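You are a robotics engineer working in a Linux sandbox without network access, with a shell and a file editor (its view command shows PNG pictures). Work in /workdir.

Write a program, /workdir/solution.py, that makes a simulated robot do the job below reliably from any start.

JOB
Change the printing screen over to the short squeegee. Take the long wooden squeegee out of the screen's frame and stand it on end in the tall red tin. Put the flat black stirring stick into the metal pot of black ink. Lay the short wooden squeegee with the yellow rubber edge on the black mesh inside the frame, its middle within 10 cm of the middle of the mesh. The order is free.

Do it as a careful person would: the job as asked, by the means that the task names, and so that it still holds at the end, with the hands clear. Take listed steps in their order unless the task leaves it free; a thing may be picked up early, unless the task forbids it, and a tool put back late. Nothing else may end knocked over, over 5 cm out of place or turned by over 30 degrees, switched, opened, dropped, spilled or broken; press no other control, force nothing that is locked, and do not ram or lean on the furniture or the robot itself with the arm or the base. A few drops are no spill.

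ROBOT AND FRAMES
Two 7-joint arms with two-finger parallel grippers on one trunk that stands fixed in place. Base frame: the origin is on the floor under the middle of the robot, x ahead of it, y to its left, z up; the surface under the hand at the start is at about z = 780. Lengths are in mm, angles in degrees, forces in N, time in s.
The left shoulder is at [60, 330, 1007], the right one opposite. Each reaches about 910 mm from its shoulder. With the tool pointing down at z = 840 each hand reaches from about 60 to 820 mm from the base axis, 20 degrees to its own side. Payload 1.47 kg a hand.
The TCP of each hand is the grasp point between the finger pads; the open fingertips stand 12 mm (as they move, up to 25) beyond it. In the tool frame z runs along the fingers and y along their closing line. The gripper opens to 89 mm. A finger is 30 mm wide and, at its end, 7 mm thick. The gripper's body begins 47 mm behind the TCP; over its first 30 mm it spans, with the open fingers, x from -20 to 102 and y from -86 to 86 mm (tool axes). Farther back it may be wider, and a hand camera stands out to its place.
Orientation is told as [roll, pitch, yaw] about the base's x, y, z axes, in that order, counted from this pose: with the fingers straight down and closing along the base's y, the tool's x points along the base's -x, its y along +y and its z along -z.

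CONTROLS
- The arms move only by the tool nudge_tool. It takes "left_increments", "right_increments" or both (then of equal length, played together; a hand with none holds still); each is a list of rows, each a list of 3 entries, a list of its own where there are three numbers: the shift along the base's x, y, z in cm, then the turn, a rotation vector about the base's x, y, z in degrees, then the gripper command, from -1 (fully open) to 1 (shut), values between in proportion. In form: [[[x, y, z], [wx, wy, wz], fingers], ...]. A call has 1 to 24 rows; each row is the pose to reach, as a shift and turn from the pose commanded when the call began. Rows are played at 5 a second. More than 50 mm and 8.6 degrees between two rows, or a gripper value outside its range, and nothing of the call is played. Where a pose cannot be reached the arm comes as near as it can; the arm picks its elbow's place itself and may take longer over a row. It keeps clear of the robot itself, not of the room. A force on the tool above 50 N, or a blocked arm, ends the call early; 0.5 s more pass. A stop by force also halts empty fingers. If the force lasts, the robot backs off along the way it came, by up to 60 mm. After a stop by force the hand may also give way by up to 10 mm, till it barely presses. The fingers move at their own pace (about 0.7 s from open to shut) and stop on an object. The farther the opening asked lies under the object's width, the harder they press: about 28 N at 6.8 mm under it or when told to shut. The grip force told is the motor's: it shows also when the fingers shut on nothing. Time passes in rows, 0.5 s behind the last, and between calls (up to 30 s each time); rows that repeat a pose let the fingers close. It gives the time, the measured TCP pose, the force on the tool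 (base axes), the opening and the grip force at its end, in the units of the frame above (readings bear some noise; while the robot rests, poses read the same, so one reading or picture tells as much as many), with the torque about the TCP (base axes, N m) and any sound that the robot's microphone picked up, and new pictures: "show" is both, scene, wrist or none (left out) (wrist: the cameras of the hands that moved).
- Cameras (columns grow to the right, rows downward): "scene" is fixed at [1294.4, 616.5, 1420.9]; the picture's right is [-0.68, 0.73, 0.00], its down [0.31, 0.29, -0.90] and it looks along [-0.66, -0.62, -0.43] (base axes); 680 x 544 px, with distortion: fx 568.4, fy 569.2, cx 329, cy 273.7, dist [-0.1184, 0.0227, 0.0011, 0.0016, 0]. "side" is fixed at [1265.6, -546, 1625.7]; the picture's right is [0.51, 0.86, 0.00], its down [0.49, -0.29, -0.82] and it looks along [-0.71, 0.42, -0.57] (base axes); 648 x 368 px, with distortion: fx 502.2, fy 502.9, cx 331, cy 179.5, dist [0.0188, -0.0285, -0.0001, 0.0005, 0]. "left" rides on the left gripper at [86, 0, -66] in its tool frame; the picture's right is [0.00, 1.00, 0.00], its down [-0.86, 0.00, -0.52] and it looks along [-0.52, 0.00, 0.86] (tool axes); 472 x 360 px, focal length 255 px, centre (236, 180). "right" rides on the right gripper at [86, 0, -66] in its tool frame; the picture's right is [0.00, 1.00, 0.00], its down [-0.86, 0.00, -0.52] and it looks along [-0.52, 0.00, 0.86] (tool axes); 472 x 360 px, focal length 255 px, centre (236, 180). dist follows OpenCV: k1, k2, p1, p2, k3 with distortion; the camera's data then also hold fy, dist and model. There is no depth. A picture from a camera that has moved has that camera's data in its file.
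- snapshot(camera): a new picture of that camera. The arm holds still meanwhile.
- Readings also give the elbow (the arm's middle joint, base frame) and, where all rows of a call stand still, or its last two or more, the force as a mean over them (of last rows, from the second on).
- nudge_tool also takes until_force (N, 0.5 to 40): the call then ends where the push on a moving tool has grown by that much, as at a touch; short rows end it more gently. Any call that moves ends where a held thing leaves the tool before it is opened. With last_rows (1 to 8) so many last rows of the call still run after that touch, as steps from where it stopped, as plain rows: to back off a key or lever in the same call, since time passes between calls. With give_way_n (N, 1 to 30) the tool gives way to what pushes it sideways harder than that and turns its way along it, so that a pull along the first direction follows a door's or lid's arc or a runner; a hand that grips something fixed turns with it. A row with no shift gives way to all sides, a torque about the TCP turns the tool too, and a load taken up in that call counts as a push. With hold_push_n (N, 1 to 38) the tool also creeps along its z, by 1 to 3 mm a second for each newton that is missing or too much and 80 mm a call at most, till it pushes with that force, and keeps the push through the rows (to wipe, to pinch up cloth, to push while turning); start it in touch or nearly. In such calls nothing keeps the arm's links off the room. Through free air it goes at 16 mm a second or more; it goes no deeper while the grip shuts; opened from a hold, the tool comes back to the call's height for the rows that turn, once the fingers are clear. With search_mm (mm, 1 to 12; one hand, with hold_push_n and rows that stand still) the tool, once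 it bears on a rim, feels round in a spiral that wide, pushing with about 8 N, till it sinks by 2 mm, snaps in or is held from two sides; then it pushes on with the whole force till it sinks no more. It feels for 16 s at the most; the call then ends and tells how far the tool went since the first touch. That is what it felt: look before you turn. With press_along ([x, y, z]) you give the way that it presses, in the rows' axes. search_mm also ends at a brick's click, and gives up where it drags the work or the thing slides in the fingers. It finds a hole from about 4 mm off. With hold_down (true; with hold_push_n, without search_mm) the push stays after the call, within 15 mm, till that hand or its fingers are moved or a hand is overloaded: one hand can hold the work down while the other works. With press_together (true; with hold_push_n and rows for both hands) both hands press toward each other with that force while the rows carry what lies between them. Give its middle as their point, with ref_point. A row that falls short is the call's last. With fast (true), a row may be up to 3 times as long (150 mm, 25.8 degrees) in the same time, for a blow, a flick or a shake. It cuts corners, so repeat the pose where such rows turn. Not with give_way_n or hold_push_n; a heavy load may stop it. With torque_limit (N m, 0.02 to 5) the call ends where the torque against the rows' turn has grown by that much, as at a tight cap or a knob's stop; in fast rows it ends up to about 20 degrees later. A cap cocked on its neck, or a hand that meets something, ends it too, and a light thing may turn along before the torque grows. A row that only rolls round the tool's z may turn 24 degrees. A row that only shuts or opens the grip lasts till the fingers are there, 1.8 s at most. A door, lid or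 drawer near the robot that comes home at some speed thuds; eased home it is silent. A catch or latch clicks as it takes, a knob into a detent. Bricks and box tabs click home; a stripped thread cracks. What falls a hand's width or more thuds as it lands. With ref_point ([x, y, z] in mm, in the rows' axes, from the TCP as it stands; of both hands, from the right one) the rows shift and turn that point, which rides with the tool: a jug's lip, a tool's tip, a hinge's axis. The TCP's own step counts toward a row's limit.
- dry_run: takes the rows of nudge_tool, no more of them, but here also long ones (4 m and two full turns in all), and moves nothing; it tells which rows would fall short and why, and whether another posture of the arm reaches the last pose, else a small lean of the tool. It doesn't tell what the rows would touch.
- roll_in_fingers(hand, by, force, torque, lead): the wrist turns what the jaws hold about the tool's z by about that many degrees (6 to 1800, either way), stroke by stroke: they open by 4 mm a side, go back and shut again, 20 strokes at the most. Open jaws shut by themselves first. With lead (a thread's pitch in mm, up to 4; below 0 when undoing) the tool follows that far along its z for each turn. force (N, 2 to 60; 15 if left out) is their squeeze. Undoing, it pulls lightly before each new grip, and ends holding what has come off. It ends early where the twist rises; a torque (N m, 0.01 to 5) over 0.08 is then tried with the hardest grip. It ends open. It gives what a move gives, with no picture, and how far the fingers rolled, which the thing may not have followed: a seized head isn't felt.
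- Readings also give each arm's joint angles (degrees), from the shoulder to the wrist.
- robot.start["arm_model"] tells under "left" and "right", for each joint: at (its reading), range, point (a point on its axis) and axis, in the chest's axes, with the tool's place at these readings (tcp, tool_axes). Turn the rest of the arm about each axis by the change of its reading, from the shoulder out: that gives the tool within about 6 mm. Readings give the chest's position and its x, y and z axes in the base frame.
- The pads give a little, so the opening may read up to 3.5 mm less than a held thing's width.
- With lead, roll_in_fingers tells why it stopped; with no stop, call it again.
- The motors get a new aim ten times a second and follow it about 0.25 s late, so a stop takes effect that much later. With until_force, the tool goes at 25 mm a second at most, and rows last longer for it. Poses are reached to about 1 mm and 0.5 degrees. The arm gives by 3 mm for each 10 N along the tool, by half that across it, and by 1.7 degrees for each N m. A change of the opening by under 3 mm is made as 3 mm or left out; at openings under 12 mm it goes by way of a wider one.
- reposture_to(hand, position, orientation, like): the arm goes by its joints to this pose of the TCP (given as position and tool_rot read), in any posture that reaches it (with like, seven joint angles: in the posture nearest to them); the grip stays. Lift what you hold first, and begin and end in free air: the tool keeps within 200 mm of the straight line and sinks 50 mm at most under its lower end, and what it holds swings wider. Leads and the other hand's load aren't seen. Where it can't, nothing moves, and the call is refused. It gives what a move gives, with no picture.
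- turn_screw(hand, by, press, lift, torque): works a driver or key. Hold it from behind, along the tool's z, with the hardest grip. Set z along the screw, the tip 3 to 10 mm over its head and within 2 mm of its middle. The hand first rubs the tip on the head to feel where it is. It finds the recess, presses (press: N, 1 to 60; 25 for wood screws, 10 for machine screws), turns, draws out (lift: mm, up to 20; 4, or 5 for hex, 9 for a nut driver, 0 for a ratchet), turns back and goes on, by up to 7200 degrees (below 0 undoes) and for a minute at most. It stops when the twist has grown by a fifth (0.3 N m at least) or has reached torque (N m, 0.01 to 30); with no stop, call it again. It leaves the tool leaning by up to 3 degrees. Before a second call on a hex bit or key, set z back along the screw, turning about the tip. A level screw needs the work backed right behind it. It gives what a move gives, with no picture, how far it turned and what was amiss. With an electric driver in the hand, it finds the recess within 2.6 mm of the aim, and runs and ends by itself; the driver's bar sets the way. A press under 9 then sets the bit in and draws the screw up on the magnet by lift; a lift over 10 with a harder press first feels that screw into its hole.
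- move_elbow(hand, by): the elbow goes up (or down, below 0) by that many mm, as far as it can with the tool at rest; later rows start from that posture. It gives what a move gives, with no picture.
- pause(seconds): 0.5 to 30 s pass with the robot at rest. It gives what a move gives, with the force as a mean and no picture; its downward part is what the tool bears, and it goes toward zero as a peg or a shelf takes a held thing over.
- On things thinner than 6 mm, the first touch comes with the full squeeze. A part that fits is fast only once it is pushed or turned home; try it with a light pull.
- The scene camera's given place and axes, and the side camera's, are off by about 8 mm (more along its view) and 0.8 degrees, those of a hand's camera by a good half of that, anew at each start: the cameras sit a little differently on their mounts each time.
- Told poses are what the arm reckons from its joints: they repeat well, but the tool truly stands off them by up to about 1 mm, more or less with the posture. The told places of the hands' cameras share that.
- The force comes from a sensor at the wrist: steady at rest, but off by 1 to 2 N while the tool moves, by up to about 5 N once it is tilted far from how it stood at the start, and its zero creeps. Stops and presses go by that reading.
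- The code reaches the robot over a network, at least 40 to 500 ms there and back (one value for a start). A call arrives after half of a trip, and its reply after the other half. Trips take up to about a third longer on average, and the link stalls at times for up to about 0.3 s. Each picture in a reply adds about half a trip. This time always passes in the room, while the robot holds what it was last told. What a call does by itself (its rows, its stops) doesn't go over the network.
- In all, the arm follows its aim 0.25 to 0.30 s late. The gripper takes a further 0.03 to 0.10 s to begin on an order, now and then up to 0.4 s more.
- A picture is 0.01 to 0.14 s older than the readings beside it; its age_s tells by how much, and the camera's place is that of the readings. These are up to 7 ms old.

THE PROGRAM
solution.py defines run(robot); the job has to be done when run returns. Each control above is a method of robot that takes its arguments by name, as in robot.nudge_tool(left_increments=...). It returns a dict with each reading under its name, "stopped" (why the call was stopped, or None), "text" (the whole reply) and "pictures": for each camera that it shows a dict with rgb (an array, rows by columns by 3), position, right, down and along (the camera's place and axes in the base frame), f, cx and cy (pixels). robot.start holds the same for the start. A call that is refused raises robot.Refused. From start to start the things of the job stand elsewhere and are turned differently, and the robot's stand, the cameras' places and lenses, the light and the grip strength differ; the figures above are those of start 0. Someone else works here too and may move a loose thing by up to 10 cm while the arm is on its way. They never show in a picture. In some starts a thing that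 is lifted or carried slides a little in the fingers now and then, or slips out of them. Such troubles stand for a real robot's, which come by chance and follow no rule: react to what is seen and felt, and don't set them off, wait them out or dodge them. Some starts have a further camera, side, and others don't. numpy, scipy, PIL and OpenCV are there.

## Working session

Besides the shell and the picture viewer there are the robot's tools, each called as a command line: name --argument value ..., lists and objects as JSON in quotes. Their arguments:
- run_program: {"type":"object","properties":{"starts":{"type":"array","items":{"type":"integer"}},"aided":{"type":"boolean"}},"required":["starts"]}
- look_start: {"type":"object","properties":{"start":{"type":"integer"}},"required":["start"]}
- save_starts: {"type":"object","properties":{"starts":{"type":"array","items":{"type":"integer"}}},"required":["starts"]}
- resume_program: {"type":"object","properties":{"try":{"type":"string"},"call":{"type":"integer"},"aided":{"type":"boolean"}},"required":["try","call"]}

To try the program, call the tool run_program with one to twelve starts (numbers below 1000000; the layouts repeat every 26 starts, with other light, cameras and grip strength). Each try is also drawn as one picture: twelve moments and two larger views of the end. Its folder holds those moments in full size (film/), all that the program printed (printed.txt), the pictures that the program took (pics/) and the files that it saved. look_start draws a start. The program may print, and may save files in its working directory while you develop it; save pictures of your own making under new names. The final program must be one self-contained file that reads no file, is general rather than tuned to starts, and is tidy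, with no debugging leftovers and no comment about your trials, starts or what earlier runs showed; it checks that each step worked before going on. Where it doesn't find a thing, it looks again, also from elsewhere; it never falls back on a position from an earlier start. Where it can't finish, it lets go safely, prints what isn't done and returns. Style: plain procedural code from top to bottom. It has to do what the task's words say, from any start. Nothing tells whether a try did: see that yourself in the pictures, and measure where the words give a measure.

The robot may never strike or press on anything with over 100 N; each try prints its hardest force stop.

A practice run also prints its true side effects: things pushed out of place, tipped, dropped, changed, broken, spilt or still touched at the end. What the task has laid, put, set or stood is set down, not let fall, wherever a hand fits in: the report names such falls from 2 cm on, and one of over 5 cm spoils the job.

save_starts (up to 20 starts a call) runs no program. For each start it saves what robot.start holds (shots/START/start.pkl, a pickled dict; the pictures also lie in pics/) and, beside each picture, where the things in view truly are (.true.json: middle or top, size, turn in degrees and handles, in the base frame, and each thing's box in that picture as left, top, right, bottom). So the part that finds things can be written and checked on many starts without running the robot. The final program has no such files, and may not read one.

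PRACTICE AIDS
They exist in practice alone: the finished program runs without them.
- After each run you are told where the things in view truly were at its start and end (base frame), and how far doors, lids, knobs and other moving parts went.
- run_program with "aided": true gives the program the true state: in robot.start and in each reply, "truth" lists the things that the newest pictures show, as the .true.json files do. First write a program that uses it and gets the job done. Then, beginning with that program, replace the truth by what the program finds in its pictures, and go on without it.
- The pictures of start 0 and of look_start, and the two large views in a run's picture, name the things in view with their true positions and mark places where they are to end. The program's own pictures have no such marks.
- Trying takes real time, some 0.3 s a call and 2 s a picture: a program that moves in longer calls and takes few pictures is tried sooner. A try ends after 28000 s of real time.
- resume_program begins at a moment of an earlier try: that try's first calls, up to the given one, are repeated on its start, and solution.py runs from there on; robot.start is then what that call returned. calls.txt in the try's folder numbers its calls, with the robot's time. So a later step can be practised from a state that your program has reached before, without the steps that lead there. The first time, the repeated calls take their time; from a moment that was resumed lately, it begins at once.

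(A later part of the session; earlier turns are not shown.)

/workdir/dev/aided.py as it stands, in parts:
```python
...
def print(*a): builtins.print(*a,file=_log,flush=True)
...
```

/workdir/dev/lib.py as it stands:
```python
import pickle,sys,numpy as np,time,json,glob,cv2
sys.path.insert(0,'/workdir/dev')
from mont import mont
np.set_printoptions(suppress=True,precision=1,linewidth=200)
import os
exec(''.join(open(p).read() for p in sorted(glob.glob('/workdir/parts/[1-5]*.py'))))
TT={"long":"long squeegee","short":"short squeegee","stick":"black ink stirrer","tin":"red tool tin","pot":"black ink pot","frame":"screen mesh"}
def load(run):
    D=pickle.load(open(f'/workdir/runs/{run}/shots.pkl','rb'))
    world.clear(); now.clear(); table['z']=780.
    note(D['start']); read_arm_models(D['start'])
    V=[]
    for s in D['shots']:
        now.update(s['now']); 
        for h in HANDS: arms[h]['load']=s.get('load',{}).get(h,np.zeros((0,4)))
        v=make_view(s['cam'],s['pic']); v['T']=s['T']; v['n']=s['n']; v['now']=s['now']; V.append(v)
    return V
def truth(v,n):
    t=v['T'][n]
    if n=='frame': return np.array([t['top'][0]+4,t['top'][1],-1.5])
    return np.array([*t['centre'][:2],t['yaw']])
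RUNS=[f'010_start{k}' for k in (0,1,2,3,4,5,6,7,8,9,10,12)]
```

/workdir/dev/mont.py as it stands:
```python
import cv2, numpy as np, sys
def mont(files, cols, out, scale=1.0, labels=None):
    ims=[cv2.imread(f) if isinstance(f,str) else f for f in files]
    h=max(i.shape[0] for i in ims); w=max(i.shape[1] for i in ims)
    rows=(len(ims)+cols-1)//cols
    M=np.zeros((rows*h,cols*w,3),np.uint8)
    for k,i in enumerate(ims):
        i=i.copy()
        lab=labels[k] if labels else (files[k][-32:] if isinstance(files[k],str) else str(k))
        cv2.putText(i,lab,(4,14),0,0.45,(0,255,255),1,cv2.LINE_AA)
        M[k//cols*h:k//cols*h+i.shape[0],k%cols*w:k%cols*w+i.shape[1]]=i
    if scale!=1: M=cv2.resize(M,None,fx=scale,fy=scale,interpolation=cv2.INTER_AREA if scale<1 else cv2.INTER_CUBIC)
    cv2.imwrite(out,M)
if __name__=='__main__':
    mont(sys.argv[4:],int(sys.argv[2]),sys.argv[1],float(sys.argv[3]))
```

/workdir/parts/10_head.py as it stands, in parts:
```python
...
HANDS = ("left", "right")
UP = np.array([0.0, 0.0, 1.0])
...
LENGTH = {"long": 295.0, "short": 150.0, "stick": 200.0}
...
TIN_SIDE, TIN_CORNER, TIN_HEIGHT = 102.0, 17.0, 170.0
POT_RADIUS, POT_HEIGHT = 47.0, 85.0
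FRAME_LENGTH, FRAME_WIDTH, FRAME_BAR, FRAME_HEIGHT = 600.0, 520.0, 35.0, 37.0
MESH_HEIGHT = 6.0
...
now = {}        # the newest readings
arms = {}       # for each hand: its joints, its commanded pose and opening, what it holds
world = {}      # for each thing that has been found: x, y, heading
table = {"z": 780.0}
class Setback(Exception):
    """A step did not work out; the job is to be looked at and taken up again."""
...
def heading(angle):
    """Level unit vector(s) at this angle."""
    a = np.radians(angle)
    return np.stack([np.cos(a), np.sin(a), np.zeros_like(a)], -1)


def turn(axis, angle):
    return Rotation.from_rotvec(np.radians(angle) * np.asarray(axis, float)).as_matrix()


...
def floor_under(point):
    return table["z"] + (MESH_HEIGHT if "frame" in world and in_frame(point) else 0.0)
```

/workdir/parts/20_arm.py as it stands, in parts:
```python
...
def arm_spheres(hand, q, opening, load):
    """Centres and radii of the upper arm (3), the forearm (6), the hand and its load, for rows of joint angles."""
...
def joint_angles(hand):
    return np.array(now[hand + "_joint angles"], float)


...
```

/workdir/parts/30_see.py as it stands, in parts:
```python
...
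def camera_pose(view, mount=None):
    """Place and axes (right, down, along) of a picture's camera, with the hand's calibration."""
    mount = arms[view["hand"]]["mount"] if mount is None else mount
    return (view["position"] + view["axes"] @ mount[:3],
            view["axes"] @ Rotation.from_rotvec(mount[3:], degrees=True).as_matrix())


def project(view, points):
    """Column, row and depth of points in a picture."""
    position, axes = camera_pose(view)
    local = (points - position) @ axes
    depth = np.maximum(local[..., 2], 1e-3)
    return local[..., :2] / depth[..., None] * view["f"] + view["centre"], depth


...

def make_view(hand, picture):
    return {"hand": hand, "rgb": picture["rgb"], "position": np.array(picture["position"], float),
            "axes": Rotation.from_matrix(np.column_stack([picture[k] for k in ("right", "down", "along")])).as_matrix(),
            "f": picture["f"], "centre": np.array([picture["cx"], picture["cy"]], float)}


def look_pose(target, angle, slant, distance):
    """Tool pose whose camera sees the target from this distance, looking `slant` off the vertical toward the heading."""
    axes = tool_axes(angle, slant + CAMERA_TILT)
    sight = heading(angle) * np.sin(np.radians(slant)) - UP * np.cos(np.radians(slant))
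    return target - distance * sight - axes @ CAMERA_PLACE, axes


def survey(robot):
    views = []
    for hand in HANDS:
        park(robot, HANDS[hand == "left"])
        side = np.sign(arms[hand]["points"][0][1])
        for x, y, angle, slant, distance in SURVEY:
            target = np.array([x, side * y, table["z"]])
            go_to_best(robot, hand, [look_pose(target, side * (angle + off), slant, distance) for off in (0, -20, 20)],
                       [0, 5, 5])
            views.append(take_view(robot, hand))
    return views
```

View /workdir/pics/a.png

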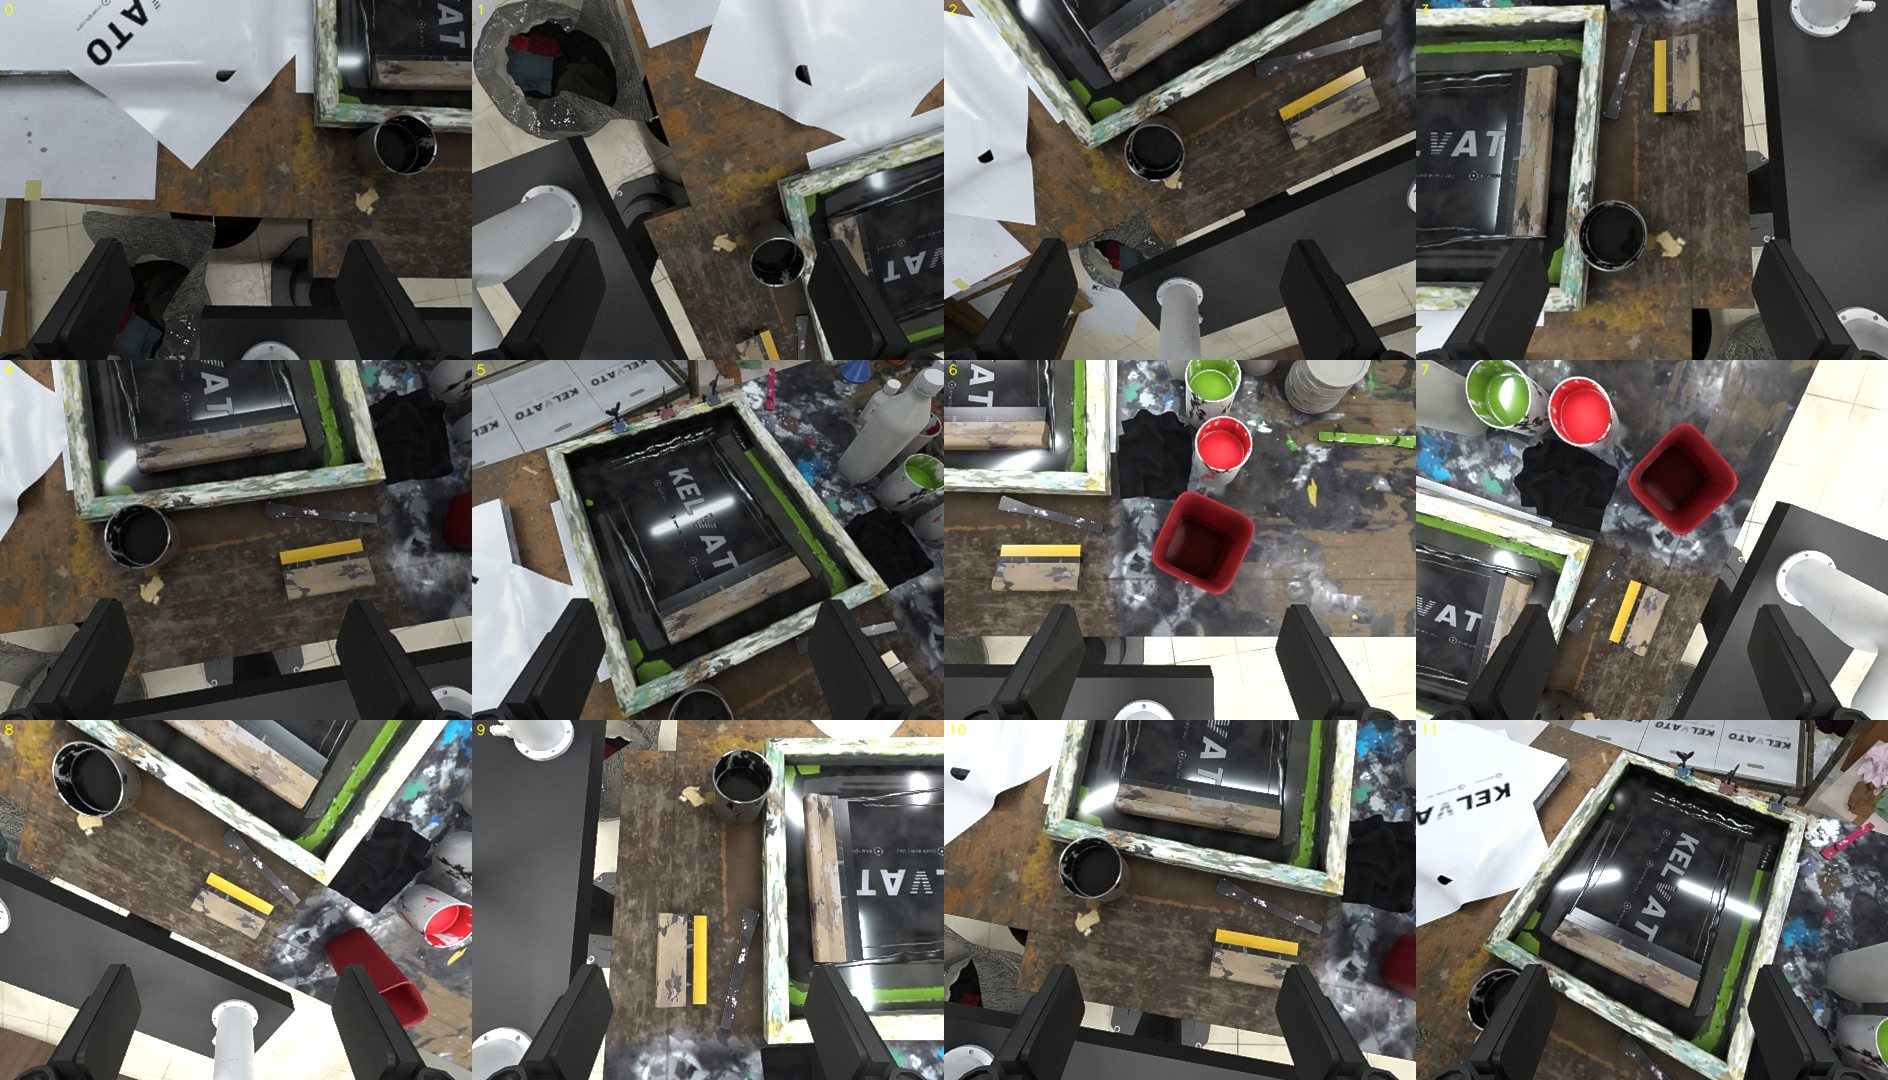

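```bash
cd /workdir && python3 - <<'E'
s=open('parts/30_see.py').read()
old=s[s.index('def make_view'):s.index('def look_pose')]
new='''def make_view(hand, picture):
    """A picture with its camera's data, and the spheres of the arms and of their loads as they stood."""
    bodies, loads = [], []
    for h in HANDS:
        centres, radii = arm_spheres(h, joint_angles(h), now[h + "_grip_width"], arms[h]["load"])
        spheres, count = np.column_stack([centres[0], radii]), len(radii) - len(arms[h]["load"])
        bodies.append(spheres[9:51] if h == hand else spheres[:count])
        loads.append(spheres[count:])
    axes = np.column_stack([picture[key] for key in ("right", "down", "along")])
    return {"hand": hand, "rgb": picture["rgb"], "log": np.log(picture["rgb"].astype(np.float32) + 15),
            "position": np.array(picture["position"], float), "axes": Rotation.from_matrix(axes).as_matrix(),
            "f": picture["f"], "centre": np.array([picture["cx"], picture["cy"]], float) - 0.5,
            "bodies": np.vstack(bodies), "loads": np.vstack(loads)}


def depth_of_robot(view, with_loads=True):
    """For each pixel, how far away the robot is there."""
    spheres = np.vstack([view["bodies"], view["loads"]]) if with_loads else view["bodies"]
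    pixels, depths = project(view, spheres[:, :3])
    image = np.full(view["rgb"].shape[:2], 1e5, np.float32)
    for k in np.argsort(-depths):
        if depths[k] > spheres[k, 3] + 10:
            radius = int(view["f"] * (spheres[k, 3] + 4) / depths[k])
            cv2.circle(image, pixels[k].astype(int).tolist(), radius, float(depths[k]), -1)
    return image


def ray_meetings(views, matches, mounts):
    """For matched pixels (picture, picture, pixel, pixel): how far their rays miss, in pixels, and where they meet."""
    poses = [camera_pose(view, mounts[HANDS.index(view["hand"])]) for view in views]
    origins, rays = [], []
    for index, pixels in ((matches[:, 0].astype(int), matches[:, 2:4]), (matches[:, 1].astype(int), matches[:, 4:6])):
        centre, f = (np.array([view[key] for view in views])[index] for key in ("centre", "f"))
        ray = np.einsum("nij,nj->ni", np.array([a for _, a in poses])[index], np.column_stack([pixels - centre, f]))
        origins.append(np.array([p for p, _ in poses])[index])
        rays.append(ray / np.linalg.norm(ray, axis=1, keepdims=True))
    normal, base = np.cross(*rays), origins[1] - origins[0]
    sine = np.linalg.norm(normal, axis=1) + 1e-6
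    reach = [np.sum(np.cross(base, ray) * normal, 1) / sine ** 2 for ray in rays[::-1]]
    miss = np.sum(base * normal, 1) / sine / np.hypot(*reach) * f
    return miss, origins[0] + reach[0][:, None] * rays[0], sine


def calibrate(views):
    """Find how the cameras sit on the hands, and the table's height, from marks seen in several pictures."""
    sift, marks, matches = cv2.SIFT_create(1500, contrastThreshold=0.02, enable_precise_upscale=True), [], []
    for view in views:
        grey = cv2.normalize(view["log"].mean(2), None, 0, 255, cv2.NORM_MINMAX).astype(np.uint8)
        marks.append(sift.detectAndCompute(grey, (depth_of_robot(view) > 1e4).astype(np.uint8)))
    for i, (points_i, looks_i) in enumerate(marks):
        for j, (points_j, looks_j) in enumerate(marks[:i]):
            if min(len(points_i), len(points_j)) > 1:
                matches += [(i, j, *points_i[a.queryIdx].pt, *points_j[a.trainIdx].pt)
                            for a, b in cv2.BFMatcher().knnMatch(looks_i, looks_j, k=2) if a.distance < 0.8 * b.distance]
    matches, mounts = np.array(matches).reshape(-1, 6), np.zeros(12)
    for limit in (9.0, 1.5):
        miss, points, sine = ray_meetings(views, matches, mounts.reshape(2, 6))
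        matches = matches[(abs(miss) < limit) & (sine > 0.1) & (abs(points[:, 2] - table["z"] - 30) < 120)]
        if len(matches) < 100:
            raise Setback("the cameras could not be calibrated")
        mounts = least_squares(lambda m: np.append(ray_meetings(views, matches, m.reshape(2, 6))[0],
                                                   0.3 * m / np.tile([5, 5, 5, 0.5, 0.5, 0.5], 2)),
                               mounts, loss="cauchy", f_scale=limit / 4).x
    for hand, mount in zip(HANDS, mounts.reshape(2, 6)):
        arms[hand]["mount"] = mount
    return ray_meetings(views, matches, mounts.reshape(2, 6)), matches


'''
s=s.replace(old,new)
open('parts/30_see.py','w').write(s)
E
python3 - <<'E'
exec(open('/workdir/dev/lib.py').read())
np.set_printoptions(precision=2)
for r in RUNS:
    V=load(r); t=time.time()
    (miss,P,sine),M=calibrate(V)
    tab=P[(abs(P[:,2]-780)<4)&(sine>0.25)&(P[:,0]<480)]
    A=np.column_stack([tab[:,0]-400,tab[:,1],np.ones(len(tab))]); c=np.linalg.lstsq(A,tab[:,2],rcond=None)[0]
    print(r,len(M),'%.2f'%np.median(abs(miss)),arms['left']['mount'],arms['right']['mount'],len(tab),c*[100,100,1],'%.1fs'%(time.time()-t))
ims=[]
for v in V[2:6]:
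    im=v['rgb'][...,::-1].copy(); im[depth_of_robot(v)<1e4,2]=120; ims.append(im)
mont(ims,4,'/workdir/pics/a.png',0.8)
E
```

```text
010_start0 9409 0.13 [-0.98  3.21  6.78 -0.44 -0.43 -0.22] [-2.96  0.66  2.92 -0.01 -0.07 -0.01] 4207 [ -0.16  -0.07 780.64] 1.6s
010_start1 8324 0.16 [ -1.43  -4.21 -12.19   0.6    0.74  -0.36] [-2.89  2.81  4.11 -0.3   0.01  0.12] 3105 [ -0.01  -0.35 780.26] 1.5s
010_start2 8397 0.17 [ 3.45 -5.52 -8.24 -0.12 -0.01  0.87] [ 1.66 -0.67  3.93  0.16 -0.09  0.25] 3278 [ -0.25   0.1  781.21] 1.5s
010_start3 6355 0.17 [  1.05   2.44 -13.52  -0.11  -0.03  -0.09] [ 0.3   1.41  7.42 -0.22  0.53 -0.59] 2397 [  0.08  -0.12 780.08] 1.2s
010_start4 6527 0.14 [-5.24  1.14  1.26  0.19 -0.33 -0.23] [-2.17  1.36 -4.08 -0.05  0.08  0.11] 2397 [ -0.07  -0.16 780.5 ] 1.4s
010_start5 8713 0.10 [ 6.38  3.65 -3.51  0.3   0.27  0.2 ] [-0.1   2.04  2.61 -0.09  0.07  0.16] 4384 [  0.08  -0.12 779.94] 1.4s
010_start6 7035 0.15 [-2.92  3.14 13.9   0.35  0.15  0.6 ] [-1.47  4.03 -7.78  0.1   0.22 -0.09] 2743 [ -0.07  -0.09 779.66] 1.4s
010_start7 6123 0.15 [ 1.3  -0.33 -4.74  0.03  0.1   0.02] [-0.78  3.79 -0.3  -0.57  0.07 -0.32] 2477 [  0.31  -0.21 780.22] 1.1s
010_start8 8734 0.12 [ 1.75 -5.52 -8.62 -0.69 -0.1  -0.04] [0.45 1.93 2.48 0.43 0.39 0.15] 3784 [  0.09   0.05 780.36] 1.5s
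010_start9 8623 0.13 [-1.63 -0.01 -2.74 -0.05 -0.23 -0.36] [-0.81 -1.44  7.87 -0.07  0.05  0.2 ] 4080 [  0.17  -0.01 779.89] 1.4s
010_start10 8246 0.15 [ 1.6   3.52 -5.39 -0.19  0.83  0.33] [-3.53  0.31 -4.39 -0.62 -0.04 -0.36] 3879 [  0.07  -0.05 780.49] 1.1s
010_start12 9195 0.17 [-1.85  0.78  3.74  0.24  0.29 -0.51] [-1.03 -4.81 -2.88  0.24 -0.18 -0.17] 4372 [  0.01  -0.08 779.48] 1.4s
```

View /workdir/pics/a.png

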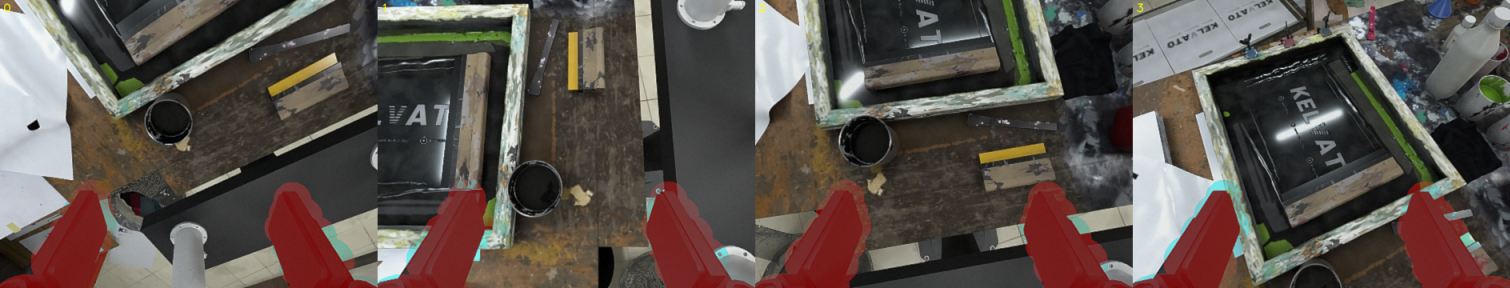

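```bash
cd /workdir && python3 - <<'E'
s=open('parts/30_see.py').read()
s=s.replace('''    return ray_meetings(views, matches, mounts.reshape(2, 6)), matches
''','''    heights = ray_meetings(views, matches, mounts.reshape(2, 6))[1][:, 2]
    levels = table["z"] + np.arange(-40, 40)
    level = levels[np.argmax((abs(heights - levels[:, None]) < 2).sum(1))]
    table["z"] = float(np.median(heights[abs(heights - level) < 3]))


def sample(view, points, robot_depth):
    """The picture's log colours at these points (rows by columns by 3), and which of them it shows."""
    pixels, depths = project(view, points)
    pixels = np.clip(pixels, -10, 1e4).astype(np.float32)
    shown = cv2.remap(robot_depth, pixels, None, cv2.INTER_NEAREST, borderValue=0) > depths
    return cv2.remap(view["log"], pixels, None, cv2.INTER_LINEAR, borderMode=cv2.BORDER_REPLICATE), shown


def top_view(views, xs, ys, z):
    """The log colours that the pictures agree on at this height (NaN where none shows the place)."""
    points = np.stack(np.broadcast_arrays(xs[:, None], ys, z), -1)
    layers = []
    for view in views:
        colours, shown = sample(view, points, depth_of_robot(view))
        layers.append(np.where(shown[..., None], colours - view["tint"], np.inf))
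    layers = np.sort(layers, 0)
    count = np.isfinite(layers).sum(0, keepdims=True)
    middle = sum(np.take_along_axis(layers, np.maximum(k, 0), 0)[0] for k in ((count - 1) // 2, count // 2)) / 2
    return np.where(count[0] > 0, middle, np.nan).astype(np.float32)
''')
s=s.replace('''"bodies": np.vstack(bodies),''','''"tint": np.zeros(3), "bodies": np.vstack(bodies),''')
open('parts/30_see.py','w').write(s)
E
cat >> dev/lib.py <<'E'
def loadc(run):
    V=load(run); f=f'/workdir/runs/{run}/cal.pkl'
    if os.path.exists(f):
        m,z=pickle.load(open(f,'rb')); table['z']=z
        for h in HANDS: arms[h]['mount']=m[h]
    else:
        calibrate(V[:12]); pickle.dump(({h:arms[h]['mount'] for h in HANDS},table['z']),open(f,'wb'))
    return V
def show(M): return np.clip(np.nan_to_num(np.exp(M)-15),0,255).astype(np.uint8)[...,::-1].copy()
E
python3 - <<'E'
exec(open('/workdir/dev/lib.py').read())
V=loadc('010_start12'); print(table)
xs=np.arange(150,1200,3.); ys=np.arange(-700,600,3.)
ims=[]
for z in (5,20,85,170):
    t=time.time(); ims.append(show(top_view(V,xs,ys,780+z))); print(time.time()-t)
mont(ims,4,'/workdir/pics/a.png',1.1)
E
```

```text
{'z': 779.2652321517888}
0.18729805946350098
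0.12862157821655273
0.13312005996704102
0.13494205474853516
```

View /workdir/pics/a.png

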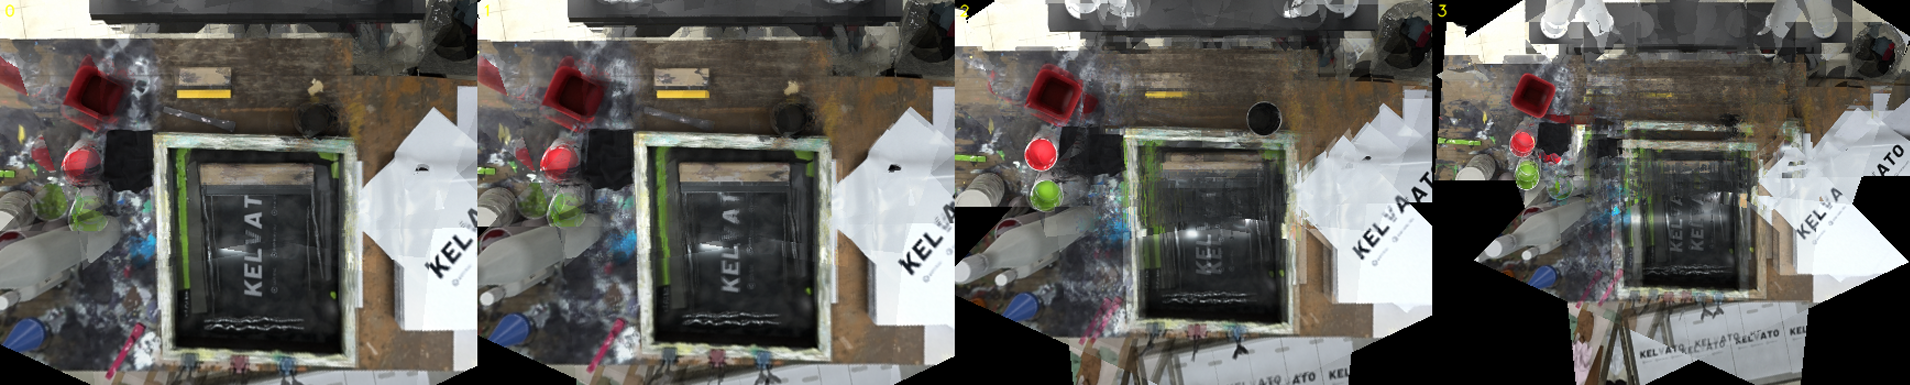

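```bash
cd /workdir && python3 - <<'E'
exec(open('/workdir/dev/lib.py').read())
spec={'short':(95,55,17,0.4),'long':(165,55,23,0.6),'stick':(115,30,6,0.4),'pot':(65,65,85,0.5),'tin':(70,70,170,0.5),'frame':(330,290,37,2)}
acc={n:[] for n in spec}
for r in RUNS:
    V=loadc(r)
    for v in V:
        D=depth_of_robot(v)
        for n,(a,b,z,res) in spec.items():
            if n not in V[-1]['T']: continue
            x,y,h=truth(V[-1],n)
            U,W=np.meshgrid(np.arange(-a,a,res),np.arange(b,-b,-res))
            P=np.array([x,y,780+z])+U[...,None]*heading(h)+W[...,None]*heading(h+90)
            c,s=sample(v,P,D)
            if s.mean()>0.6 and (n=='frame' or np.hypot(*(v['position'][:2]-[x,y]))<260): acc[n].append(np.where(s[...,None],c,np.nan))
out={}
for n,(a,b,z,res) in spec.items():
    M=np.nanmean(acc[n],0); out[n]=M; print(n,len(acc[n]))
pickle.dump((spec,out),open('/workdir/pics/avg.pkl','wb'))
mont([show(out[n]*0.8+1.25) for n in ('short','long','stick','pot','tin','frame')],3,'/workdir/pics/a.png')
np.set_printoptions(precision=2)
for n in ('short','long','stick','frame','pot','tin'):
    a,b,z,res=spec[n]; M=out[n]; h,w=M.shape[:2]
    hw={'pot':6,'tin':20}.get(n,w//4)
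    for nm,prof,co in (('v',np.nanmean(M[:,w//2-hw:w//2+hw],1),np.arange(b,-b,-res)),('u',np.nanmean(M[h//2+(20 if n in('short','long') else -10):h//2+(40 if n in('short','long') else 10)],0),np.arange(-a,a,res))):
        g=np.linalg.norm(np.gradient(prof,axis=0),axis=1)/res
        pk=[i for i in range(2,len(g)-2) if g[i]==g[i-2:i+3].max() and g[i]>0.22*g.max()]
        print(n,nm,[(round(float(co[i]),1),round(float(g[i]),2)) for i in pk])
E
```

```text
short 66
long 70
stick 56
pot 56
tin 24
frame 24
short v [(42.6, 0.36), (20.2, 0.38), (9.0, 0.41), (-40.6, 0.3)]
short u [(-74.2, 0.25), (-59.0, 0.15), (47.0, 0.13), (75.4, 0.29)]
long v [(40.0, 0.15), (35.2, 0.1), (20.8, 0.08), (8.8, 0.28), (-42.2, 0.24)]
long u [(-149.4, 0.25), (148.8, 0.38), (157.2, 0.12)]
stick v [(11.6, 0.08), (8.8, 0.21), (2.4, 0.09), (-4.8, 0.08), (-8.4, 0.15)]
stick u [(-99.8, 0.12), (-58.6, 0.13), (-54.2, 0.14), (-50.2, 0.19), (5.4, 0.29), (10.2, 0.15), (13.8, 0.1), (22.2, 0.26), (25.4, 0.29), (31.0, 0.28), (64.2, 0.09), (69.8, 0.09), (99.4, 0.16)]
frame v [(220.0, 0.2), (190.0, 0.06), (-222.0, 0.13), (-260.0, 0.1)]
frame u [(-298.0, 0.5), (-282.0, 0.13), (-276.0, 0.15), (-264.0, 0.56), (-222.0, 0.29), (-172.0, 0.17), (-142.0, 0.23), (-130.0, 0.16), (72.0, 0.17), (118.0, 0.17), (186.0, 0.15), (194.0, 0.2), (204.0, 0.26), (256.0, 0.35), (290.0, 0.14)]
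pot v [(48.5, 0.41), (44.5, 0.63), (-44.0, 0.72), (-47.5, 0.39)]
pot u [(-48.5, 0.26), (-45.0, 0.6), (44.5, 0.64), (48.0, 0.28)]
tin v [(50.0, 0.22), (48.0, 0.22), (-49.0, 0.34), (-52.0, 0.16)]
tin u [(-52.0, 0.16), (-48.5, 0.24), (-46.0, 0.15), (-40.5, 0.1), (-33.0, 0.07), (33.0, 0.1), (42.0, 0.1), (49.0, 0.28)]
```

View /workdir/pics/a.png

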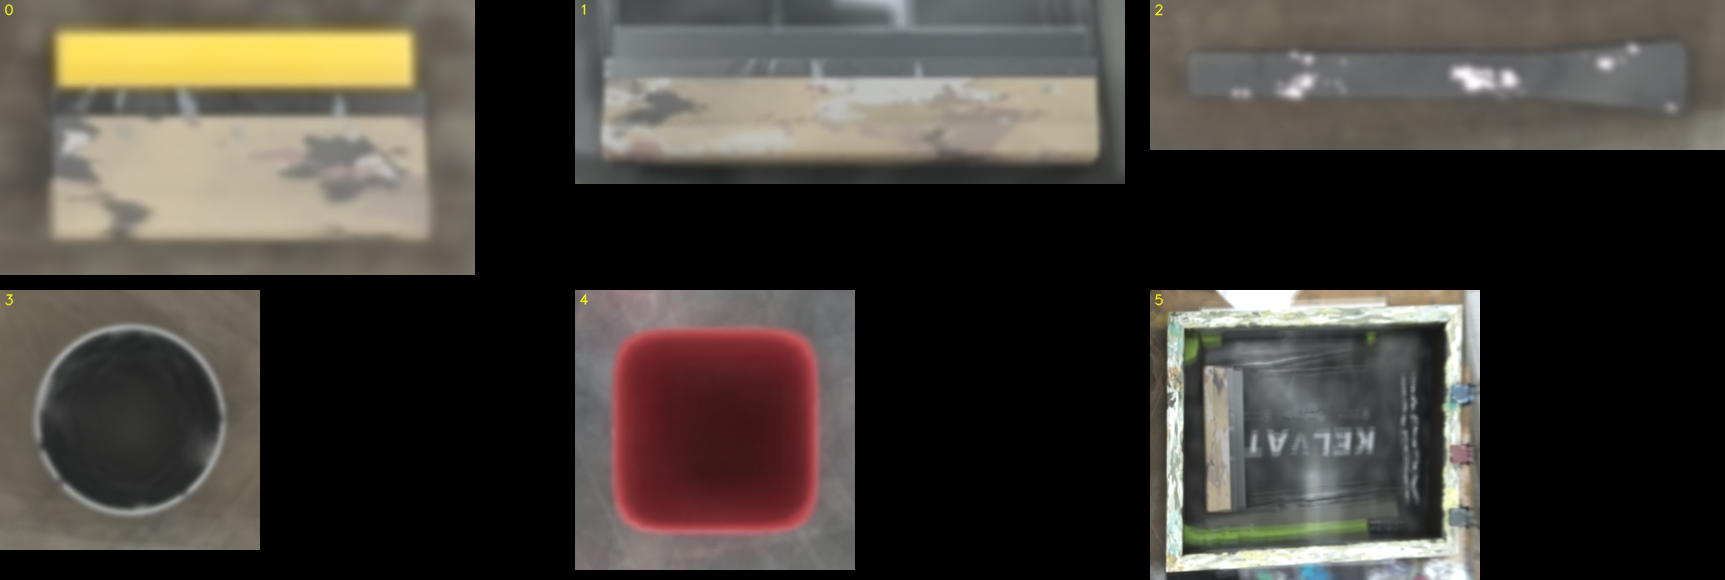

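```bash
cd /workdir && python3 - <<'E'
s=open('parts/30_see.py').read()
old=s[s.index('def top_view'):s.index('def look_pose')]
new='''def top_view(views, xs, ys, z):
    """The log colours that the pictures agree on at this height (NaN where none shows the place)."""
    points = np.stack(np.broadcast_arrays(xs[:, None], ys, z), -1)
    layers = []
    for view in views:
        colours, shown = sample(view, points, depth_of_robot(view))
        if shown.any():
            layers.append(np.where(shown[..., None], colours, np.nan))
    if not layers:
        return np.full(points.shape, np.nan, np.float32)
    for _ in range(2):
        ranked = np.sort(layers, 0)
        count = np.isfinite(ranked).sum(0, keepdims=True)
        image = sum(np.take_along_axis(ranked, k, 0)[0] for k in (np.maximum(count - 1, 0) // 2, count // 2)) / 2
        layers = [layer - np.nanmean(np.clip(layer - image, -0.4, 0.4), (0, 1)) for layer in layers]
    return image


'''
s=s.replace(old,new).replace('"tint": np.zeros(3), ','')
open('parts/30_see.py','w').write(s)
s=open('parts/10_head.py').read()
s=s.replace('FRAME_HEIGHT = 600.0, 520.0, 35.0, 37.0','FRAME_HEIGHT = 588.0, 520.0, 35.0, 37.0')
open('parts/10_head.py','w').write(s)
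s=open('dev/lib.py').read()
s=s.replace("t['top'][0]+4,t['top'][1],-1.5","t['top'][0],t['top'][1],0")
open('dev/lib.py','w').write(s)
E
cat > parts/40_find.py <<'E'

# ---------------------------------------------------------------- shapes
#
# A shape is a list of probes on a thing's edges, in its own frame: u along it, v across it (toward a squeegee's
# blade), w through it.  A probe compares the log colours just inside and just outside the edge.

# How much a step in red, green and blue, and a step of any kind, speak for an edge.
WOOD = (2.0, 0.3, -1.7, 0.25)
YELLOW = (1.0, 1.0, -2.0, 0.0)
BRIGHT = (0.6, 0.6, 0.6, 0.0)
DARK = (-0.5, -0.5, -0.5, 0.0)
RED = (2.0, -1.0, -1.0, 0.0)
BLUE_BLACK = (-5.0, 0.0, 5.0, 0.4)
ANY = (0.0, 0.0, 0.0, 1.2)

# An outline shows the thing's side wall too, a border lies on its face, a rim is a thin line on its face.
OUTLINE, BORDER, RIM = 0, 1, 2


def edge(corners, count, half_thickness, contrast, weight, kind=OUTLINE):
    """Probes along a line that has the inside on its left."""
    corners = np.array(corners, float)
    sides = np.diff(corners, axis=0)
    lengths = np.linalg.norm(sides, axis=1)
    stations = (np.arange(count) + 0.5) / count * lengths.sum()
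    k = np.searchsorted(np.cumsum(lengths), stations)
    along = sides[k] / lengths[k, None]
    points = corners[k + 1] - along * (np.cumsum(lengths)[k] - stations)[:, None]
    rest = np.tile([half_thickness, kind, weight / count, *contrast], (count, 1))
    return np.column_stack([points, along[:, 1], -along[:, 0], rest])


def rounded_square(half_u, half_v, rounding):
    corners = [np.array([su * (half_u - rounding), sv * (half_v - rounding)]) + rounding * heading(start + a)[:2]
               for su, sv, start in ((1, 1, 0), (-1, 1, 90), (-1, -1, 180), (1, -1, 270)) for a in range(5, 90, 10)]
    return corners + corners[:1]


def shape_of(name):
    if name == "frame":
        u, v = FRAME_LENGTH / 2, FRAME_WIDTH / 2
        edges = [edge(rounded_square(u, v, 2), 60, FRAME_HEIGHT / 2, BRIGHT, 1),
                 edge(rounded_square(u - FRAME_BAR, v - FRAME_BAR, 2)[::-1], 60, FRAME_HEIGHT / 2 - 4, BRIGHT, 2)]
    elif name == "tin":
        rim = rounded_square(TIN_SIDE / 2 - 1, TIN_SIDE / 2 - 1, TIN_CORNER)
        edges = [edge(rounded_square(TIN_SIDE / 2, TIN_SIDE / 2, TIN_CORNER), 48, TIN_HEIGHT / 2, RED, 2),
                 edge(rim[::-1], 48, TIN_HEIGHT / 2, (1.5, 0.5, 0.5, 0), 1, RIM)]
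    elif name == "pot":
        rim = rounded_square(*[POT_RADIUS - 0.7] * 3)
        edges = [edge(rim, 36, POT_HEIGHT / 2, BRIGHT, 1, RIM), edge(rim[::-1], 36, POT_HEIGHT / 2, BRIGHT, 1.5, RIM),
                 edge(rim, 36, POT_HEIGHT / 2, DARK, 1, BORDER)]
    elif name == "stick":
        side = np.array([(-100, -9.7), (42, -9.7), (92, -14.5), (100, -14.5)])
        edges = [edge(side, 30, 2.5, BLUE_BLACK, 3), edge(side[::-1] * [1, -1], 30, 2.5, BLUE_BLACK, 3),
                 edge([(100, -11), (100, 11)], 5, 2, BLUE_BLACK, 1), edge([(-100, 7), (-100, -7)], 4, 2.5, BLUE_BLACK, 1)]
    else:
        u, count = LENGTH[name] / 2, int(LENGTH[name] / 10)
        edges = [edge([(-u, -40.5), (u, -40.5)], count, 4, WOOD, 2), edge([(u, 9), (-u, 9)], count, 8.5, WOOD, 2, BORDER),
                 edge([(u, -36), (u, 6)], 7, 10, WOOD, 1), edge([(-u, 6), (-u, -36)], 7, 10, WOOD, 1)]
        if name == "short":
            edges += [edge([(u - 4, 23), (u - 4, 41), (4 - u, 41), (4 - u, 23)], 24, 3.5, YELLOW, 3),
                      edge([(4 - u, 21), (u - 4, 21)], 14, 6, YELLOW, 2, BORDER)]
        else:
            edges += [edge([(u - 4, 41), (4 - u, 41)], count, 3.5, ANY, 0.6),
                      edge([(u, 21), (-u, 21)], count, 7.5, ANY, 0.6, BORDER)]
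    probes = np.vstack(edges)
    probes[:, 6] /= probes[:, 6].sum()
    return probes


def probe_points(probes, gap):
    """Where the inner and the outer colour are read (u, v), about `gap` from the edge."""
    inner = probes[:, :2] - np.where(probes[:, 5] == RIM, 0, gap)[:, None] * probes[:, 2:4]
    return inner, inner + 2 * np.reshape(gap, (-1, 1)) * probes[:, 2:4]


def response(step, probes):
    """How much these colour steps look like the probes' edges, from -1 to 1."""
    return np.tanh(np.einsum("...c,...c->...", step, probes[..., 7:10]) + abs(step).sum(-1) * probes[..., 10])


def lying_pose(name, place):
    """Middle and axes of a thing that rests at this x, y and heading."""
    height, roll = {"long": (10, -6), "short": (10, -6), "stick": (3.5, 0), "tin": (TIN_HEIGHT / 2, 0),
                    "pot": (POT_HEIGHT / 2, 0), "frame": (FRAME_HEIGHT / 2, 0)}[name]
    floor = table["z"] if name == "frame" else floor_under(place)
    return np.array([place[0], place[1], floor + height]), turn(UP, place[2]) @ turn([1, 0, 0], roll)


def pose_place(pose):
    return np.array([pose[0][0], pose[0][1], np.degrees(np.arctan2(pose[1][1, 0], pose[1][0, 0]))])


# ---------------------------------------------------------------- finding things

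def rate_poses(probes, views, robot_depths, middles, axes, tolerance):
    """How well the pictures show the shape at each of these poses, and how much of it they show at the first."""
    total, weights, seen = np.zeros(len(middles)), 1e-9, np.zeros(len(probes), bool)
    for view, robot_depth in zip(views, robot_depths):
        camera = (camera_pose(view)[0] - middles[0]) @ axes[0]
        walled = (probes[:, 5] == OUTLINE) & (np.sum((camera[:2] - probes[:, :2]) * probes[:, 2:4], 1) > 0)
        w = probes[:, 4] * np.sign(camera[2]) * np.where(walled, -1, 1)
        distance = np.linalg.norm(np.column_stack([probes[:, :2], w]) - camera, axis=1)
        gap = np.maximum(tolerance, 1.1 * distance / view["f"])
        local = np.vstack([np.column_stack([points, w]) for points in probe_points(probes, gap)])
        colours, shown = sample(view, middles[:, None] + local @ axes.transpose(0, 2, 1), robot_depth)
        shown = shown[0].reshape(2, -1).all(0)
        weight = shown * probes[:, 6] * abs(camera[2] - w) / distance ** 2
        total += response(colours[:, :len(probes)] - colours[:, len(probes):], probes) @ weight
        weights, seen = weights + weight.sum(), seen | shown
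    return total / weights, probes[seen, 6].sum()


def fit(name, views, pose, spans, rounds=8, held=False):
    """The best pose near this one and its rating; spans tell how far it may be off along and about u, v and w."""
    probes, chance = shape_of(name), np.random.default_rng(0)
    robot_depths = [depth_of_robot(view, not held) for view in views]
    (middle, axes), spans = pose, np.array(spans, float)
    offset = np.zeros(6)
    level = axes if held else turn(UP, pose_place(pose)[2])
    for k in range(rounds):
        spread = spans * 0.62 ** k
        offsets = offset + np.vstack([np.zeros(6), chance.normal(size=(40 * np.count_nonzero(spans), 6)) * spread])
        turns = level @ Rotation.from_rotvec(offsets[:, 3:], degrees=True).as_matrix() @ level.T
        ratings, _ = rate_poses(probes, views, robot_depths, middle + offsets[:, :3] @ level.T, turns @ axes,
                                min(0.7 * spread[:3].max(), 5))
        offset = offsets[np.argsort(-ratings)[:4]].mean(0)
    pose = middle + level @ offset[:3], level @ Rotation.from_rotvec(offset[3:], degrees=True).as_matrix() @ level.T @ axes
    rating, seen = rate_poses(probes, views, robot_depths, pose[0][None], pose[1][None], 2.0)
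    return pose, rating[0] * min(1, seen / 0.5)


def search(name, views, middle, reach, angles, count):
    """The likeliest places (x, y, heading) of a resting thing, from a top view of the table round this middle."""
    probes, cell = shape_of(name), 6.0 if name == "frame" else 2.5
    stride, margin = 1 if name == "pot" else 2, int(np.hypot(*probes[:, :2].T).max() / cell) + 6
    half = (np.array(reach) / cell).astype(int)
    xs, ys = (m + cell * np.arange(-h - margin, h + margin + 1) for m, h in zip(middle, half))
    image = top_view(views, xs, ys, lying_pose(name, [*middle[:2], 0])[0][2] + np.average(probes[:, 4]))
    ratings = []
    for angle in angles:
        inner, outer = (np.rint(points @ turn(UP, angle)[:2, :2].T / cell).astype(int) + margin
                        for points in probe_points(probes, 1.6 * cell))
        total = 0
        for probe, *ends in zip(probes.astype(np.float32), inner, outer):
            a, b = (image[i:i + 2 * half[0] + 1:stride, j:j + 2 * half[1] + 1:stride] for i, j in ends)
            total += probe[6] * np.nan_to_num(response(a - b, probe))
        ratings.append(total)
    best, which, places = np.max(ratings, 0), np.argmax(ratings, 0), []
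    for _ in range(count):
        i, j = np.unravel_index(best.argmax(), best.shape)
        places.append(np.array([xs[margin + i * stride], ys[margin + j * stride], angles[which[i, j]], best[i, j]]))
        cv2.circle(best, (int(j), int(i)), int(25 / cell / stride), -1, -1)
    return places
E
cat > dev/t_find.py <<'E'
exec(open('/workdir/dev/lib.py').read())
np.set_printoptions(precision=2)
names=sys.argv[1].split(',')
ANG={'frame':np.arange(0,180,2.),'long':np.arange(0,360,4.),'short':np.arange(0,360,8.),'stick':np.arange(0,360,5.),'tin':np.arange(0,90,10.),'pot':[0.]}
SYM={'frame':180,'tin':90,'pot':1e-9}
for r in RUNS[:int(sys.argv[2]) if len(sys.argv)>2 else 99]:
    V=loadc(r)
    for n in names:
        tr=truth(V[-1],n)
        if n!='frame': world['frame']=truth(V[-1],'frame')
        t=time.time(); C=search(n,V,(600,-50),(430,620),ANG[n],4); t1=time.time()-t
        R=[]
        for c in C:
            pose,sc=fit(n,V,lying_pose(n,c),(4,4,0,0,0,0 if n=='pot' else 3 if n!='frame' else 1))
            p=pose_place(pose); d=p-tr; s=SYM.get(n,360); d[2]=(d[2]+s/2)%s-s/2
            R.append((sc,c[3],d))
        print(r[4:],n,R[0][2],'%.2f/%.2f |'%(R[0][1],R[0][0]),' '.join('%.2f/%.2f@%d'%(b,a,np.hypot(*d[:2])) for a,b,d in R[1:]),'%.1f+%.1fs'%(t1,time.time()-t-t1))
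E
python3 dev/t_find.py frame,long,short,stick,pot,tin 3
```

```text
start0 frame [-2.21 -4.89 -1.64] 0.80/0.47 | 0.47/0.27@85 0.42/0.18@75 0.42/0.23@137 2.9+0.7s
start0 long [ -34.16   -0.46 -179.74] 0.66/0.57 | 0.65/0.68@2 0.52/0.43@56 0.51/0.39@65 16.5+0.6s
start0 short [-1.03  0.17  0.48] 0.74/0.56 | 0.53/0.47@15 0.49/0.43@24 0.42/0.34@382 5.5+0.4s
start0 stick [-0.5  -0.29 -0.28] 0.76/0.73 | 0.72/0.50@422 0.72/0.47@383 0.72/0.44@296 7.5+0.4s
start0 pot [-0.37 -0.77  0.  ] 0.60/0.63 | 0.22/0.15@557 0.22/0.17@513 0.22/0.07@314 0.9+0.4s
start0 tin [-0.86  0.25 -0.26] 0.70/0.60 | 0.33/0.25@23 0.28/0.24@23 0.26/0.19@27 1.8+0.5s
start1 frame [-1.34 -3.93 -1.54] 0.81/0.46 | 0.47/0.16@81 0.45/0.30@48 0.43/0.26@88 3.0+0.7s
start1 long [ -33.16    0.01 -179.76] 0.70/0.63 | 0.68/0.73@1 0.55/0.53@62 0.53/0.44@72 17.7+0.7s
start1 short [0.37 1.71 1.67] 0.73/0.49 | 0.50/0.42@15 0.48/0.40@17 0.42/0.30@227 5.8+0.5s
start1 stick [ 725.82 -740.26 -135.74] 0.80/0.82 | 0.78/0.55@399 0.74/0.70@0 0.73/0.51@425 8.0+0.4s
start1 pot [-0.05 -0.38  0.  ] 0.53/0.62 | 0.26/0.07@321 0.25/0.19@418 0.23/0.05@403 1.1+0.4s
start1 tin [-0.63  1.62  0.13] 0.68/0.59 | 0.33/0.13@23 0.32/0.16@44 0.26/0.28@6 2.0+0.6s
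start2 frame [-2.54 -4.51 -1.6 ] 0.81/0.49 | 0.49/0.27@86 0.42/0.23@64 0.42/0.41@47 3.3+0.8s
start2 long [ -34.49   -0.77 -179.74] 0.68/0.61 | 0.68/0.72@3 0.54/0.44@68 0.53/0.43@71 18.3+0.7s
start2 short [-1.42  0.7   0.95] 0.73/0.55 | 0.52/0.44@19 0.47/0.41@23 0.43/0.31@226 5.8+0.5s
start2 stick [ 283.53 -299.66   96.97] 0.77/0.57 | 0.77/0.70@2 0.75/0.55@435 0.72/0.57@464 7.6+0.4s
start2 pot [-1.13 -0.58  0.  ] 0.62/0.66 | 0.25/0.14@566 0.24/0.07@427 0.24/0.13@514 0.9+0.4s
start2 tin [-0.94 -0.68  0.69] 0.80/0.68 | 0.40/0.24@32 0.30/0.34@19 0.28/0.23@14 1.7+0.5s
```

```bash
cd /workdir && python3 - <<'E'
exec(open('/workdir/dev/lib.py').read())
V=loadc('010_start1')
xs=np.arange(150,1120,1.2); ys=np.arange(-680,560,1.2)
ims=[]
def px(p): return (int((p[1]-ys[0])/1.2),int((p[0]-xs[0])/1.2))
im=show(top_view(V,xs,ys,780+37)*0.8+1.2)
pose,sc=fit('frame',V,lying_pose('frame',truth(V[-1],'frame')),(4,4,0,0,0,1)); print(pose_place(pose))
for p in shape_of('frame'): cv2.circle(im,px(pose[0]+pose[1]@[p[0],p[1],0]),2,(0,0,255),-1)
ims.append(im[200:,250:950])
world['frame']=pose_place(pose)
im=show(top_view(V,xs,ys,780+6)*0.8+1.2)
for c in search('stick',V,(600,-50),(430,620),np.arange(0,360,5.),10):
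    cv2.line(im,px(c[:2]+100*heading(c[2])[:2]),px(c[:2]-100*heading(c[2])[:2]),(0,0,255),1)
    cv2.putText(im,'%.2f'%c[3],px(c),0,0.4,(0,255,255))
ims.append(im)
mont(ims,2,'/workdir/pics/a.png',0.9)
E
```

```text
[758.7  44.1  -1.5]
```

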